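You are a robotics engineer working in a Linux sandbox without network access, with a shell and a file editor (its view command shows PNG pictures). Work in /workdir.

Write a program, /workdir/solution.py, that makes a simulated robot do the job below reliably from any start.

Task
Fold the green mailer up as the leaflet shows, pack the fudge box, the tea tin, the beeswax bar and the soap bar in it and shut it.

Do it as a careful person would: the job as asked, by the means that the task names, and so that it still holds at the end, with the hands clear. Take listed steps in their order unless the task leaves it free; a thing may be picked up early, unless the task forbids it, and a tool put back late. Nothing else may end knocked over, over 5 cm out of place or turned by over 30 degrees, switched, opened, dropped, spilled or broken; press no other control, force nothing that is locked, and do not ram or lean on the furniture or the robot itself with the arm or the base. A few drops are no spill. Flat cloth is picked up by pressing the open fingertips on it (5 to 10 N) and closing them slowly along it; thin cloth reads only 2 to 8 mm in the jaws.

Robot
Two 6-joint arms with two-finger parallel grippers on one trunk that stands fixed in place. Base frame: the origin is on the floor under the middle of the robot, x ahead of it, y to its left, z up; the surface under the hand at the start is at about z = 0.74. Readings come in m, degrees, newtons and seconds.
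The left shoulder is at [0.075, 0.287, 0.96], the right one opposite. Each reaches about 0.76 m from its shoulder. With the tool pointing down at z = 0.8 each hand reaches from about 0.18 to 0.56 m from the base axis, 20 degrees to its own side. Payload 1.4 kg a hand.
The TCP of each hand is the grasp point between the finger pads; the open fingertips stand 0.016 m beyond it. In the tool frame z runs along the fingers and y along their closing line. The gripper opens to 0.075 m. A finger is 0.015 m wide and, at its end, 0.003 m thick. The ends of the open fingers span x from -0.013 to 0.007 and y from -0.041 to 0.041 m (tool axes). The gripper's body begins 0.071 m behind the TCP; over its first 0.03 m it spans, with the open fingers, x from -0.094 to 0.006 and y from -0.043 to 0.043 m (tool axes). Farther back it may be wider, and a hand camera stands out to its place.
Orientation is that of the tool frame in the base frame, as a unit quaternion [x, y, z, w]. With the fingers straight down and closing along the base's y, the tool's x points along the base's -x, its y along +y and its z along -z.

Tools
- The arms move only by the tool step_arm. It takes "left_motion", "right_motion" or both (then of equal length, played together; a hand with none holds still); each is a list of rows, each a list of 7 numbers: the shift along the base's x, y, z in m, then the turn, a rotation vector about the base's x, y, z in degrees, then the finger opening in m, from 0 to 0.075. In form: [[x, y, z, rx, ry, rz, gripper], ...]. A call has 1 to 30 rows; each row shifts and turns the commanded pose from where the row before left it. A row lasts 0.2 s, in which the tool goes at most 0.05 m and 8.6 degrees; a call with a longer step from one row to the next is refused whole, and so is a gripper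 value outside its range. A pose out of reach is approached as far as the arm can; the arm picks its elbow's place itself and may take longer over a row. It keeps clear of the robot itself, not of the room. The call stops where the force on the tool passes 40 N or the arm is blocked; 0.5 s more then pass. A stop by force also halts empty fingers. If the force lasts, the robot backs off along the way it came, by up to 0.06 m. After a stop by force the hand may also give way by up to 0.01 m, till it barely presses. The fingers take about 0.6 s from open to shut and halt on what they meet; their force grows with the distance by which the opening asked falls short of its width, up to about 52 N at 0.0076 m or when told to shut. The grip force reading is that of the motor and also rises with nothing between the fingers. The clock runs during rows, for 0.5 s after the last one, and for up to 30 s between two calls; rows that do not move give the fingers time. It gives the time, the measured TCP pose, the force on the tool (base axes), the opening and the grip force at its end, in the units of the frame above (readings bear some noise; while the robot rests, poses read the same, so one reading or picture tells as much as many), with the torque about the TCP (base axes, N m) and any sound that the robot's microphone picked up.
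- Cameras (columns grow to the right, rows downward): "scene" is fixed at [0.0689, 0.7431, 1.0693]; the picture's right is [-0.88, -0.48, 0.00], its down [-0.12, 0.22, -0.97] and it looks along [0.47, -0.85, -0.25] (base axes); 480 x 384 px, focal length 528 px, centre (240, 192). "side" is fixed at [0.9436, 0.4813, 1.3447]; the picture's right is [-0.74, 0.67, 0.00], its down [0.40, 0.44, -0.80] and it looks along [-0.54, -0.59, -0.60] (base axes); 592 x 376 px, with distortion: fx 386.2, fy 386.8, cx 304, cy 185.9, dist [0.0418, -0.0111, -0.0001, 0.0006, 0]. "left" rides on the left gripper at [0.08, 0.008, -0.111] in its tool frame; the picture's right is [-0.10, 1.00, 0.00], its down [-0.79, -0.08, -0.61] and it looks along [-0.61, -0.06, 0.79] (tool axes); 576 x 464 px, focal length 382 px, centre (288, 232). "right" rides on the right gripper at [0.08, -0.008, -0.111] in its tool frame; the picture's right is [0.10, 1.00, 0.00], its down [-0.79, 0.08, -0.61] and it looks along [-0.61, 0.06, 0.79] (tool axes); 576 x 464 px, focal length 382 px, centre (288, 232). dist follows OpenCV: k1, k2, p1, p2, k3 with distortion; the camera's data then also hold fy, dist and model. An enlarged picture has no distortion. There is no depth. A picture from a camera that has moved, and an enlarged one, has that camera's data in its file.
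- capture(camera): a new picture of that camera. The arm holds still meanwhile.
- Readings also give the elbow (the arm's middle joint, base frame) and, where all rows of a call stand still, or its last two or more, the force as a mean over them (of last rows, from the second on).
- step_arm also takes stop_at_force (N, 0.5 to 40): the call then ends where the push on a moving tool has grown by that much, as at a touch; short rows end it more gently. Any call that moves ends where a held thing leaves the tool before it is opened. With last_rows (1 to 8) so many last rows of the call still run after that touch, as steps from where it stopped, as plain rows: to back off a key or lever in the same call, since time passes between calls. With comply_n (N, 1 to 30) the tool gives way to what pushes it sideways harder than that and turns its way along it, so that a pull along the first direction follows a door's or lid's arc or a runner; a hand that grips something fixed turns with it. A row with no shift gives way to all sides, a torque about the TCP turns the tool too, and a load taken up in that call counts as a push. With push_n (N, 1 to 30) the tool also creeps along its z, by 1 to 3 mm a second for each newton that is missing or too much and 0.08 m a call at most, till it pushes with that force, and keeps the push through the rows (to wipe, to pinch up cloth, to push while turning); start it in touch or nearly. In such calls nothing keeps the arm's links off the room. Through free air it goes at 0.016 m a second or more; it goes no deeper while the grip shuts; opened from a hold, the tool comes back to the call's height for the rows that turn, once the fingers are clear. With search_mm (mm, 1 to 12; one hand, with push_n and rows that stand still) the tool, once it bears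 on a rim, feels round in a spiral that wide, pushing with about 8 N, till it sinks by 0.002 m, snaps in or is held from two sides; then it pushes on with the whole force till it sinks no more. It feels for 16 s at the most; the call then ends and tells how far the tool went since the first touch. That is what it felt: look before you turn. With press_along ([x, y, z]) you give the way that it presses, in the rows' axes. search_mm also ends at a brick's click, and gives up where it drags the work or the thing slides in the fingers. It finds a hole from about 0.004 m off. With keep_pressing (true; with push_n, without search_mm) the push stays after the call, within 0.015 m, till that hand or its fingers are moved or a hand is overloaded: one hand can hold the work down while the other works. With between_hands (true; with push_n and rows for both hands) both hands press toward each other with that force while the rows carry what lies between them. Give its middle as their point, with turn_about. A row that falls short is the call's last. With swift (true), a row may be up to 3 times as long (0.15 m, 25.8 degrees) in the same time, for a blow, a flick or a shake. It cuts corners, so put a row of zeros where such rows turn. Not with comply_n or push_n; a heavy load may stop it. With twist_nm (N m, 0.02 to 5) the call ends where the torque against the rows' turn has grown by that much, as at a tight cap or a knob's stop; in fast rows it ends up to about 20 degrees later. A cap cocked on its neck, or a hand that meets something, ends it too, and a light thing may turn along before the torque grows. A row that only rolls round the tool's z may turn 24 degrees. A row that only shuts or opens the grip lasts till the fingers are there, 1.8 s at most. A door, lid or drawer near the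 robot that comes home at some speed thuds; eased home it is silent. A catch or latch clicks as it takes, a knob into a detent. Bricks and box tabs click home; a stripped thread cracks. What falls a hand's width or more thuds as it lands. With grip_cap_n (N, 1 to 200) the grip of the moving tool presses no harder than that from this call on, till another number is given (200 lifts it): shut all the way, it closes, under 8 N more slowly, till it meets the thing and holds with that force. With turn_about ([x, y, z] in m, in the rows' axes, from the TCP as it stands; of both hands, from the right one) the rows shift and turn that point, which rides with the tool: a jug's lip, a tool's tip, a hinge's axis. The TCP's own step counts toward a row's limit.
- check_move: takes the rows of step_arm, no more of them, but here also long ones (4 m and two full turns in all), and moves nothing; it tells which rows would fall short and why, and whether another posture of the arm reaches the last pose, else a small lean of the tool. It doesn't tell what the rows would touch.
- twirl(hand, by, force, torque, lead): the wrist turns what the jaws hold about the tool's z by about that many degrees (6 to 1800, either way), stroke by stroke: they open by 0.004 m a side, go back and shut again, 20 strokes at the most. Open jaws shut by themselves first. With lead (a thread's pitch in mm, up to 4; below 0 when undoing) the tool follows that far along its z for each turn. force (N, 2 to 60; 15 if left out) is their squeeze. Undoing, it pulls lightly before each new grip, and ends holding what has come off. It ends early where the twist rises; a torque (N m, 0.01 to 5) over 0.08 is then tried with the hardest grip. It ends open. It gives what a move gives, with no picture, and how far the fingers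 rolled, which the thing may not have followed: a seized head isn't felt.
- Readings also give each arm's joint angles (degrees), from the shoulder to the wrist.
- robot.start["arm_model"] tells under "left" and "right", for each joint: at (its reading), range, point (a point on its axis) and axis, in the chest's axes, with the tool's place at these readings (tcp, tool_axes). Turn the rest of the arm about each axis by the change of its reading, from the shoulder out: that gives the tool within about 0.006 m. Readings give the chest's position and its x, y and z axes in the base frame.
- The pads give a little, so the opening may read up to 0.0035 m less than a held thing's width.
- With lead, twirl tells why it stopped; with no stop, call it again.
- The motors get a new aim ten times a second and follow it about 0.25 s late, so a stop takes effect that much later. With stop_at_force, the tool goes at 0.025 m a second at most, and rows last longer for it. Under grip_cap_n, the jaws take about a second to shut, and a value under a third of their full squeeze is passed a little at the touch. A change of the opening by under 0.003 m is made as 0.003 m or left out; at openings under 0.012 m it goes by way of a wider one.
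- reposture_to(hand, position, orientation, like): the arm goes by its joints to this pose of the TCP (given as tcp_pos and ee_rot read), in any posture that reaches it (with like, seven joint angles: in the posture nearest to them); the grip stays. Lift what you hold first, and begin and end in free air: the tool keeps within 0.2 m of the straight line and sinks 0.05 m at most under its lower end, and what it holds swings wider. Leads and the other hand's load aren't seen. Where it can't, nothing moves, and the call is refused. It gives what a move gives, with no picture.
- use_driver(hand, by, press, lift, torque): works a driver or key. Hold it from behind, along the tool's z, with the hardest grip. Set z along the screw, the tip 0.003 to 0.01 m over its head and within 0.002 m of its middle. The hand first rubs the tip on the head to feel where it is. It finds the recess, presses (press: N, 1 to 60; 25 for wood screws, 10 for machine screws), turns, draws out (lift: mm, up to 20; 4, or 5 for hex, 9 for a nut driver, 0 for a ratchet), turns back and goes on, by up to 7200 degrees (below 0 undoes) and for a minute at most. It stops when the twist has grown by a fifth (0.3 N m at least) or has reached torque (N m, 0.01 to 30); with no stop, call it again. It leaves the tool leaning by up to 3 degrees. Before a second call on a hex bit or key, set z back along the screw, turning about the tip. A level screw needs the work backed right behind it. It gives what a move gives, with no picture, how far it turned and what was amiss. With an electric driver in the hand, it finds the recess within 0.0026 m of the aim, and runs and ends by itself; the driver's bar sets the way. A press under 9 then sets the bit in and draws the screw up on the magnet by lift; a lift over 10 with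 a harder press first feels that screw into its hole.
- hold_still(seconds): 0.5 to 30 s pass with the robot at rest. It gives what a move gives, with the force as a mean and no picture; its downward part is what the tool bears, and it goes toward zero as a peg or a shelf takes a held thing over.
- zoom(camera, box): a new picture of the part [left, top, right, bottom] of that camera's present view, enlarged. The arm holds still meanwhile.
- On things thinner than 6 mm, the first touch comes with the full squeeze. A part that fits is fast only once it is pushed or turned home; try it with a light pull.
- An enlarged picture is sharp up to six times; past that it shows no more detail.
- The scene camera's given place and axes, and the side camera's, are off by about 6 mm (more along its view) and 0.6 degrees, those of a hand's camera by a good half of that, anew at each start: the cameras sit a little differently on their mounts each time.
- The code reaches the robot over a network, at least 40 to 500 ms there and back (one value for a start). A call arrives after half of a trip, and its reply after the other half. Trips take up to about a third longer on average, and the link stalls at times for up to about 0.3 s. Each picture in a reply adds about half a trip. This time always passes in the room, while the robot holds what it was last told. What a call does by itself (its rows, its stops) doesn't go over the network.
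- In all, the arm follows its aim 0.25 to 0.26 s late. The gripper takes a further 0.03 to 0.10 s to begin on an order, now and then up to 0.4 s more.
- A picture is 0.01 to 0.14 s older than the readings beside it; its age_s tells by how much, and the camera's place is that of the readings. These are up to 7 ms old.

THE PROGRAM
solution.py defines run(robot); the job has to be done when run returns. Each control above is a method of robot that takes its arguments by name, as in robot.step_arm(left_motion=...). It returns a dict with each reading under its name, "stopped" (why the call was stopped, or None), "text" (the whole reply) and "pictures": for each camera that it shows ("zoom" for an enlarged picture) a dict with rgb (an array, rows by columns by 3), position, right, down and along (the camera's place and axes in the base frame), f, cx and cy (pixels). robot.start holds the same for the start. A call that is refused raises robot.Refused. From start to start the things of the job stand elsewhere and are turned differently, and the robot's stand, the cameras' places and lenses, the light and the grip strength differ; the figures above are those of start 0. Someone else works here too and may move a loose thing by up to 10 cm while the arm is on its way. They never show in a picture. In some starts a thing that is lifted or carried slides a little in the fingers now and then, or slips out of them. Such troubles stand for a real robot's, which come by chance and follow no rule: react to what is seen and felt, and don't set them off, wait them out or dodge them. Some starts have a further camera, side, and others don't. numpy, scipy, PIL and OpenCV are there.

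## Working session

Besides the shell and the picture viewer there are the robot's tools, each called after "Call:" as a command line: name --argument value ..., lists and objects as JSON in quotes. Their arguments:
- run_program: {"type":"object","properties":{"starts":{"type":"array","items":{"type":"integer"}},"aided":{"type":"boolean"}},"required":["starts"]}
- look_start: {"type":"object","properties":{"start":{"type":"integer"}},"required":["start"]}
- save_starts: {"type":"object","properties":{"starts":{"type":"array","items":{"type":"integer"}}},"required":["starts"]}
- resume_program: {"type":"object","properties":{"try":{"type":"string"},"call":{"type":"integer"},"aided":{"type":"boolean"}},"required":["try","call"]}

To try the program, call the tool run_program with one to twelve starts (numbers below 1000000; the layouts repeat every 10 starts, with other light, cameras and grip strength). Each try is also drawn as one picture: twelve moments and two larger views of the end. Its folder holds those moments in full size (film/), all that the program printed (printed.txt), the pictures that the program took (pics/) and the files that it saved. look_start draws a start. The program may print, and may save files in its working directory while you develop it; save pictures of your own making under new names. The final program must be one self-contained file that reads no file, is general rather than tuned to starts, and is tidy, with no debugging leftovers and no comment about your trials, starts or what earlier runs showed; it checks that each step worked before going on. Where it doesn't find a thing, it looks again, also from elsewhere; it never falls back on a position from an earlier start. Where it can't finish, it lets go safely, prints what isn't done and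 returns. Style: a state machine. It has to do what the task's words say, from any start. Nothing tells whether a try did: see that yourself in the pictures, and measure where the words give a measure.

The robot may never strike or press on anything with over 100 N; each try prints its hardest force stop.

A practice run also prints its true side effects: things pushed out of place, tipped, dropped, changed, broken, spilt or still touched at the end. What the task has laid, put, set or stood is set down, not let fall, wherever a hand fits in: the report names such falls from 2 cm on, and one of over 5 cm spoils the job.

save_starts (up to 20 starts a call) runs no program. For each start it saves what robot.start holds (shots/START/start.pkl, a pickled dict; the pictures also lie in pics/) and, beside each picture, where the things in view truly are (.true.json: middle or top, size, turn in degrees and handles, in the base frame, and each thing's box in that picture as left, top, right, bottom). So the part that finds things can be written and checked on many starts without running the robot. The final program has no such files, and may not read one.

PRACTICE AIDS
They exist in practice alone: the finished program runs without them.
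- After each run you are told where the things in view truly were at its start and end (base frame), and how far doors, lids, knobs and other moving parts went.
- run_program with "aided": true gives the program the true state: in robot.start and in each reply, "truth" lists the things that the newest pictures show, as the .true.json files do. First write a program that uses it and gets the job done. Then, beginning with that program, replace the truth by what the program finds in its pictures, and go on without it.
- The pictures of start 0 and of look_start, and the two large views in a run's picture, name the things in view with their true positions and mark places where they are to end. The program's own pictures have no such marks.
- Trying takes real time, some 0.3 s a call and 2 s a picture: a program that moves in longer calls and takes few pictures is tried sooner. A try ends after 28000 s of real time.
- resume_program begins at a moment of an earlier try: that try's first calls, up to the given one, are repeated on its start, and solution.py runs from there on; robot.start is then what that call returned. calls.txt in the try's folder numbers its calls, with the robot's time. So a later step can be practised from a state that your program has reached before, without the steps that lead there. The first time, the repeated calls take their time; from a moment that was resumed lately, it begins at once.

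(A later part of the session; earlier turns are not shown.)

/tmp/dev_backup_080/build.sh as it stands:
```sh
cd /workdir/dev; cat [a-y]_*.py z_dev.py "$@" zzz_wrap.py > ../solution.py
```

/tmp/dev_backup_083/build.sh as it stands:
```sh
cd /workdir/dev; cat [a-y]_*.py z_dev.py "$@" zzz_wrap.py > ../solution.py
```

```bash
cd /workdir/dev; wc -l *.py; cat build.sh; cat z_dev.py; cat l_job.py
```

```text
   101 a_math.py
   187 b_arm.py
   163 c_mailer.py
   205 d_vision.py
   192 e_rig.py
   118 f_calib.py
    96 g_place.py
   412 h_fold.py
    91 i_goods.py
   133 j_lid.py
   198 k_pack.py
   215 l_job.py
     3 lib.py
   116 z_dev.py
    84 zz_check.py
    30 zz_dry.py
    12 zz_off.py
     4 zzz_wrap.py
  2360 total
# usage: build.sh "STOP=('x',); RESUME=('083_start0',12)" [extra file]
cd /workdir/dev; { cat [a-y]_*.py z_dev.py $2; echo "$1"; } > ../solution.py; python3 -m py_compile ../solution.py


# ---------------------------------------------------------------- development aids
import pickle, os, time, traceback, io, glob
np.set_printoptions(precision=1, suppress=True, linewidth=200)
LOG = open('log.txt', 'w')
def P(*a): _print(*[np.round(x, 2) if isinstance(x, float) else x for x in a], file=LOG, flush=True)
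import builtins; _print = builtins.print
def print(*a): P('!!', *[x[:70] for x in a])
SPY=[None]
class Spy:
    job = None
    def __init__(s, robot, n=0): s.robot, s.n, s.start, s.Refused, s.last, s.T = robot, n, robot.start, robot.Refused, robot.start, {}; s.note(robot.start); SPY[0]=s
    def note(s, r):
        for t in r.get('truth') or (): s.T[t['name']] = t
    def __getattr__(s, name):
        def call(**k):
            s.n += 1; r = getattr(s.robot, name)(**k); s.last = r; s.note(r)
            extra = [l for l in r['text'].split('\n') if not l.startswith(('left_', 'right_', 'time_s', 'chest', 'truth', 'stops so far')) and 'joints allow' not in l]
            if extra and name not in ('zoom', 'capture') and extra!=['stopped: None']: P('   [%d]' % s.n, ' | '.join(extra)[:300].replace('; the commanded pose is now the measured one',' (reset)').replace(' (the readings are from after the stop)',''), *([r.get('left_ft_force'), r.get('right_ft_force')] if r.get('stopped') else []))
            return r
        return call
def short(k): return k.replace('right ','R').replace('left ','L').replace('front ear','fE').replace('back ear','bE')
def true_mailer(spy):
    return spy.T['green mailer'], {n[13:].replace('lid wing', 'wing').replace('wall top', 'top').replace(' wall', '').replace(' flap', ''): t['now'] for n, t in spy.T.items() if 'now' in t}
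def now_angles(spy): return {n[13:].replace('lid wing', 'wing').replace('wall top', 'top').replace(' wall', '').replace(' flap', ''): t['now'] for t in spy.last.get('truth') or () for n in [t['name']] if 'now' in t}
def T(spy, tag=''):
    if 'green mailer' in spy.T:
        m = spy.T['green mailer']; P('  [%d]' % spy.n, tag, '|', *[round(c*1000) for c in m['centre']], m['yaw'], f"t{m['tilt']}" if m['tilt'] else '', ' '.join(f"{short(k)}={v:.0f}" for k, v in now_angles(spy).items() if abs(v) > 1.5))
    else: P('  [%d]' % spy.n, tag)
def overlay(view, mailer, name):
    im = view.rgb.copy(); im[view.hidden > 0] = im[view.hidden > 0] * 0.8 + 30
    for x, y in view.project(mailer.visible_edges(view.frame.origin)[0]):
        if abs(x) < 2000 and abs(y) < 2000: cv2.circle(im, (int(x), int(y)), 0, (255, 0, 255), -1)
    cv2.imwrite(name + '.png', im[..., ::-1])
class _Pk(pickle.Pickler):
    def persistent_id(s, o):
        if isinstance(o, type) and globals().get(o.__name__) is o and o.__module__ == Frame.__module__: return o.__name__
        if isinstance(o, Spy) or type(o).__name__ == 'function' and o.__name__ == '<lambda>': return 'SPY'
    def reducer_override(s, o):
        if type(o).__module__ == Frame.__module__ and globals().get(type(o).__name__) is type(o): return object.__new__, (type(o),), {k:v for k,v in o.__dict__.items() if k not in ('tones','wood','green_edges')}
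        return NotImplemented
class _Un(pickle.Unpickler):
    def persistent_load(s, n): return globals()[n]
def dump(o, name): _Pk(open(name + '.pkl', 'wb')).dump(o)
def load(path): return _Un(open(glob.glob('/workdir/runs/' + path + '.pkl')[0], 'rb')).load()
def state(arm, M=None):
    t, g = arm.tip, arm.goal
    if M is not None: t, g = M.inverse() @ t, M.inverse() @ g
    return f'{arm.name[0]} {t.origin * 1000} m{np.round(t.minus(g)[:3] * 1000).astype(int)} r{np.degrees(np.linalg.norm(t.minus(g)[3:])):.0f} g{arm.gap * 1000:.1f}'
def wrapped(cls, name):
    def deco(f):
        old = getattr(cls, name); setattr(cls, name, lambda *a, **k: f(old, *a, **k))
    return deco
import sys
def where():
    f = sys._getframe(3); return f'{f.f_code.co_name}'
@wrapped(Rig, 'move')
def _(old, rig, ways, *a, **k):
    old(rig, ways, *a, **k); spy = rig.robot; m = spy.job.folder.mailer
    if m: M = m.rocked(0).frame; T(spy, '.' + where() + ' ' + ' ; '.join(state(a, M) + (f" P{np.round(M.axes.T@a.push).astype(int)}" if a.load.any() else '') + f" F{np.linalg.norm(spy.last[a.name+'_ft_force']):.0f}" for a in ways))
@wrapped(Rig, 'travel')
def _(old, rig, ways, *a, **k):
    old(rig, ways, *a, **k); T(rig.robot, '.' + where() + ' travel ' + ''.join(a.name[0] for a in ways))
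_refit = refit
def refit(views, mailer, *a, **k):
    t0 = time.process_time(); m, sh = _refit(views, mailer, *a, **k); spy = SPY[0]; A = now_angles(spy)
    tm = spy.T.get('green mailer'); err = '' if not tm else f"err {np.round(m.frame.origin[:2]*1000-vec(*tm['centre'][:2])*1000).astype(int)} {wrap(m.frame.yaw-tm['yaw']):.0f}"
    P(' see', *np.round(m.frame.origin[:2]*1000).astype(int), f'{m.frame.yaw:.0f} t{np.degrees(np.arccos(m.frame.axes[2,2])):.0f} {err} sh {sh:.2f}', ' '.join(f"{short(k)}={v:.0f}" + (f"({A[k]:.0f})" if k in A and abs(A[k]-v) > 3 else '') for k, v in m.angles.items() if abs(v) > 4 or abs(A.get(k, 0)) > 9))
    dump((views, mailer, a, k, A), f'v_{spy.n}')
    for i, v in enumerate(views): overlay(v, m, f'o_{spy.n}_{i}')
    return m, sh
def good_err(g, f):
    t = SPY[0].T.get(g.name)
    if f is None: return f'{g.name[:4]} none'
    return f"{g.name[:4]} {np.round(f.origin[:2]*1000).astype(int)} {f.yaw:.0f}" + (f" e{np.round((f.origin[:2]-t['centre'][:2])*1000).astype(int)} {(f.yaw-t['yaw']+90)%180-90:.0f}" if t else '')
_bare = bare_table
def bare_table(views): dump((views, SPY[0].T), f'scan_{SPY[0].n}'); return _bare(views)
@wrapped(Packer, 'scan')
def _(old, p, goods): old(p, goods); P(' scan', *[good_err(g, g.frame) + ';' for g in goods])
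@wrapped(Good, 'locate')
def _(old, g, view, frame, reach, spin, free=(0, 1, 5)):
    f, c = old(g, view, frame, reach, spin, free)
    if spin < 90 and SPY[0]:
        d = (frame.inverse() @ f).minus(Frame()); P(' loc', good_err(g, f), f'c{c:.2f} d{d[:3]*1000}{np.degrees(d[3:])}'); dump((view, frame, reach, spin, free, g.name), f'g_{SPY[0].n}')
    return f, c
@wrapped(Packer, 'put')
def _(old, p, frame):
    g = p.holding[0]; old(p, frame); t = SPY[0].T.get(g.name); P(' put', good_err(g, frame), t and f"t{t['tilt']}")
@wrapped(Survey, 'add')
def _(old, s, name, view, *a):
    f0 = view.frame; ok = old(s, name, view, *a); s.__dict__.setdefault('note', []).append(name[0] + (f'{np.linalg.norm((view.frame@Frame((0,0,.2))).minus(f0@Frame((0,0,.2)))[:3])*1000:.0f}' if ok else '-')); return ok
@wrapped(Survey, 'tour')
def _(old, s, poses): old(s, poses); P(' tour', *s.note); s.note = []
@wrapped(Job, 'look_at_blank')
def _(old, j, *a):
    v = old(j, *a); f = j.folder.mailer.frame; T(SPY[0], f'blank {np.round(f.origin[:2]*1000).astype(int)} {f.yaw:.0f}'); return v
@wrapped(Job, 'step')
def _(old, j):
    spy = j.rig.robot
    if getattr(j, 'lastn', -1) != spy.n or True: dump((j, spy.T), f'c_{spy.n}')
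    if j.state in STOP or j.state in DOUBTS and j.visits[j.state] > (TRIES if j.state not in PATIENCE else PATIENCE[j.state] // 2): P("STOPPED at", j.state); j.state = "done"; return
    P(f"== {j.state} @{spy.n} t={spy.last.get('time_s',0):.0f}"); old(j)
    if j.state == 'done' and spy.T: 
        m = spy.T['green mailer']; M = Frame(m['centre'], turn(Z, m['yaw'])); P('END', *[f"{n[:4]} {np.round((M.inverse()@t['centre'])*1000).astype(int)} t{t['tilt']};" for n, t in spy.T.items() if 'mailer' not in n and 'centre' in t], {short(k): round(v) for k, v in true_mailer(spy)[1].items()})
STOP = (); RESUME = None; TRIES = 2
def run(robot):
    try:
        if RESUME:
            job, TT = load(RESUME[0] + '/c_%d' % RESUME[1]); spy = job.rig.robot = Spy(robot, RESUME[1]); spy.T = TT | spy.T
            for g, h in zip(job.packer.goods, list_goods()): g.tint, g.slot, g.lean = h.tint, h.slot, h.lean
            job.visits[job.state] -= 1
            if 'patch' in globals(): patch(job)
        else: spy = Spy(robot); job = Job(spy)
        spy.job = job; job.run()
    except Exception: P('CRASH', " < ".join(l.strip().split(', line ')[-1] for l in traceback.format_exc().split("\n") if l.strip().startswith("File"))[-300:]); P(traceback.format_exc().split("\n")[-2][:200])


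# ---------------------------------------------------------------- the job

EARS = [f"{hand} {wall} ear" for hand in ("right", "left") for wall in ("back", "front")]
WALLS, WINGS = ["front", "back"], ["left wing", "right wing"]
DOUBTS = {"start_front": WALLS, "raise_front": WALLS, "raise_back": WALLS, "fold_ears": EARS,
          "roll_sides": ["left outer", "right outer"], "pack": [], "start_tuck": ["tuck"], "finish_tuck": ["tuck"],
          "start_wings": WINGS, "finish_wings": WINGS, "shut_lid": ["lid"]}
PATIENCE = {"clear_table": 24, "place_blank": 16, "fold_ears": 8, "roll_sides": 8, "pack": 16}


class Job:
    """The state machine. A state looks whether its aim is met and names the next one; if not, it works and stays."""

    def __init__(self, robot):
        rig = self.rig = Rig(robot)
        self.survey, self.shover, self.packer, self.folder = Survey(rig), Shover(rig), Packer(rig), Closer(rig, None)
        self.state, self.visits, self.shaken, self.locked = "wake", Counter(), False, set()

    @property
    def angles(self):
        return self.folder.mailer.angles

    def run(self):
        while self.state != "done" and self.visits[self.state] < PATIENCE.get(self.state, 5):
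            self.visits[self.state] += 1
            self.step()
        if self.state != "done":
            print(f"Not done: gave up at '{self.state.replace('_', ' ')}'; that step and all later ones remain.")

    def step(self):
        try:
            if self.shaken:
                self.recover()
            self.state = getattr(self, self.state)()
        except (Trouble, self.rig.robot.Refused) as trouble:
            print(f"{self.state.replace('_', ' ')}: {trouble}")
            self.shaken = True

    def recover(self):
        """After trouble: let go safely, stand back and look at the mailer anew."""
        self.packer.give_up_hold()
        self.rig.back_off()
        self.wake()
        self.shaken = False
        if self.state in DOUBTS:
            self.folder.survey(DOUBTS[self.state], rocking=self.state in ("start_front", "raise_front"))

    def look_at_blank(self, shift=0):
        """Find the flat blank in the scene camera's and both hands' pictures."""
        rig, arms = self.rig, self.rig.arms.values()
        self.folder.stand_back()
        views = {"scene": rig.watch("scene")} | {arm.name: rig.look(arm) for arm in arms}
        for name, view in views.items():
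            if not self.survey.count(name):
                view.spread = np.repeat([0.02, 0.06] if name in SIDE else [0.01, 0.012], 3)
        rough, _ = search_blank(views.values())
        self.folder.mailer, shares, _ = fit(list(views.values()), rough, (0.03, 0.03, 1e-6, 1e-6, 1e-6, 0.2), scales=(45,) + COARSE)
        if max(shares) < 0.4:
            raise Trouble("the flat mailer is not in sight")
        return views

    def wake(self):
        self.folder.stand_back()
        for arm in self.rig.arms.values():
            self.rig.resume(arm)
        return "calibrate"

    def calibrate(self):
        if min(map(self.survey.count, SIDE)) >= 4:
            return "find_goods"
        views = self.look_at_blank()
        self.survey.begin(self.folder.mailer)
        for name, view in views.items():
            self.survey.add(name, view)
        self.survey.solve()
        self.survey.tour(SURVEY_POSES[:5])
        self.folder.mailer = self.survey.solve()
        return "calibrate"

    def find_goods(self):
        missing = [good for good in self.packer.goods if not good.frame]
        if not missing:
            return "clear_table"
        self.packer.scan(missing)
        return "find_goods"

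    def clear_table(self):
        packer = self.packer
        missing = [good for good in packer.goods if not good.frame]
        if missing:
            packer.scan(missing)
            return "clear_table"
        astray = [good for good in packer.goods if not packer.is_parked(good)]
        if not astray:
            return "place_blank"
        good = min(astray, key=lambda good: good.frame.origin[0])
        if packer.best_grip(good, False):
            packer.park(good)
        else:
            packer.draw_in(good)
        return "clear_table"

    def place_blank(self):
        self.look_at_blank()
        frame = self.folder.mailer.frame
        miss = frame.minus(WORKPLACE.shifted(0.008 * X))
        if np.linalg.norm(miss[:2]) < 0.015 and abs(miss[5]) < 0.06:
            return "recalibrate"
        obstacles = [flat(good.frame.origin) for good in self.packer.goods]
        self.shover.shove(frame, self.shover.plan(frame, WORKPLACE.shifted(0.008 * X), obstacles))
        return "place_blank"

    def recalibrate(self):
        self.survey.begin(self.folder.mailer)
        self.survey.add("scene", self.rig.watch("scene", self.folder.mailer.corners()))
        self.survey.tour(SURVEY_POSES[4:])
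        self.folder.mailer = self.survey.solve()
        return "start_front"

    def start_front(self):
        if self.angles["front"] > 50:
            return "raise_front"
        self.folder.start_front()
        self.folder.survey(("front", "back"), rocking=True)
        return "start_front"

    def raise_front(self):
        if self.angles["front"] > 80:
            return "raise_back"
        self.folder.raise_front()
        self.folder.survey(("front", "back"), rocking=True)
        return "raise_front"

    def raise_back(self):
        if self.angles["back"] > 68:
            return "fold_ears"
        self.folder.raise_back()
        self.folder.survey(("back",))
        return "raise_back"

    def fold_ears(self):
        open_ears = [name for name in EARS if self.angles[name] < 68]
        if not open_ears:
            return "roll_sides"
        hand = open_ears[0].split()[0]
        self.folder.fold_ears(self.rig.arms[hand], [name.split()[1] for name in open_ears if hand in name])
        self.folder.survey([name for name in EARS if hand in name])
        return "fold_ears"

    def roll_sides(self):
        loose = [hand for hand in ("right", "left") if hand not in self.locked]
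        if not loose:
            return "pack"
        if self.folder.roll_side(self.rig.arms[loose[0]]):
            self.locked.add(loose[0])
        self.folder.survey()
        return "roll_sides"

    def pack(self):
        packer = self.packer
        waiting = [good for good in packer.goods if not good.packed]
        if not waiting:
            return "start_tuck"
        good = waiting[0]
        if not good.frame:
            packer.scan([good])
        elif packer.best_grip(good, True):
            packer.pack(good, self.folder.mailer)
            self.folder.survey()
        elif packer.best_grip(good, False):
            packer.park(good)
        else:
            packer.draw_in(good)
        return "pack"

    def start_tuck(self):
        if self.angles["tuck"] > 40:
            return "finish_tuck"
        self.folder.start_tuck()
        self.folder.survey(("tuck",), cameras=(*SIDE, "scene"))
        return "start_tuck"

    def finish_tuck(self):
        if self.angles["tuck"] > 80:
            return "start_wings"
        self.folder.finish_tuck()
        self.folder.survey(("tuck",), cameras=(*SIDE, "scene"))
        return "finish_tuck"

    def start_wings(self):
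        if min(self.angles[hand + " wing"] for hand in SIDE) > 35:
            return "finish_wings"
        self.folder.start_wings()
        self.folder.survey(("left wing", "right wing"))
        return "start_wings"

    def finish_wings(self):
        if min(self.angles[hand + " wing"] for hand in SIDE) > 80:
            return "shut_lid"
        self.folder.finish_wings()
        self.folder.survey(("left wing", "right wing"))
        return "finish_wings"

    def shut_lid(self):
        if self.angles["lid"] > 86:
            return "done"
        self.folder.shut_lid()
        self.folder.survey(("lid",), cameras=(*SIDE, "scene"))
        return "shut_lid"


def run(robot):
    Job(robot).run()
```

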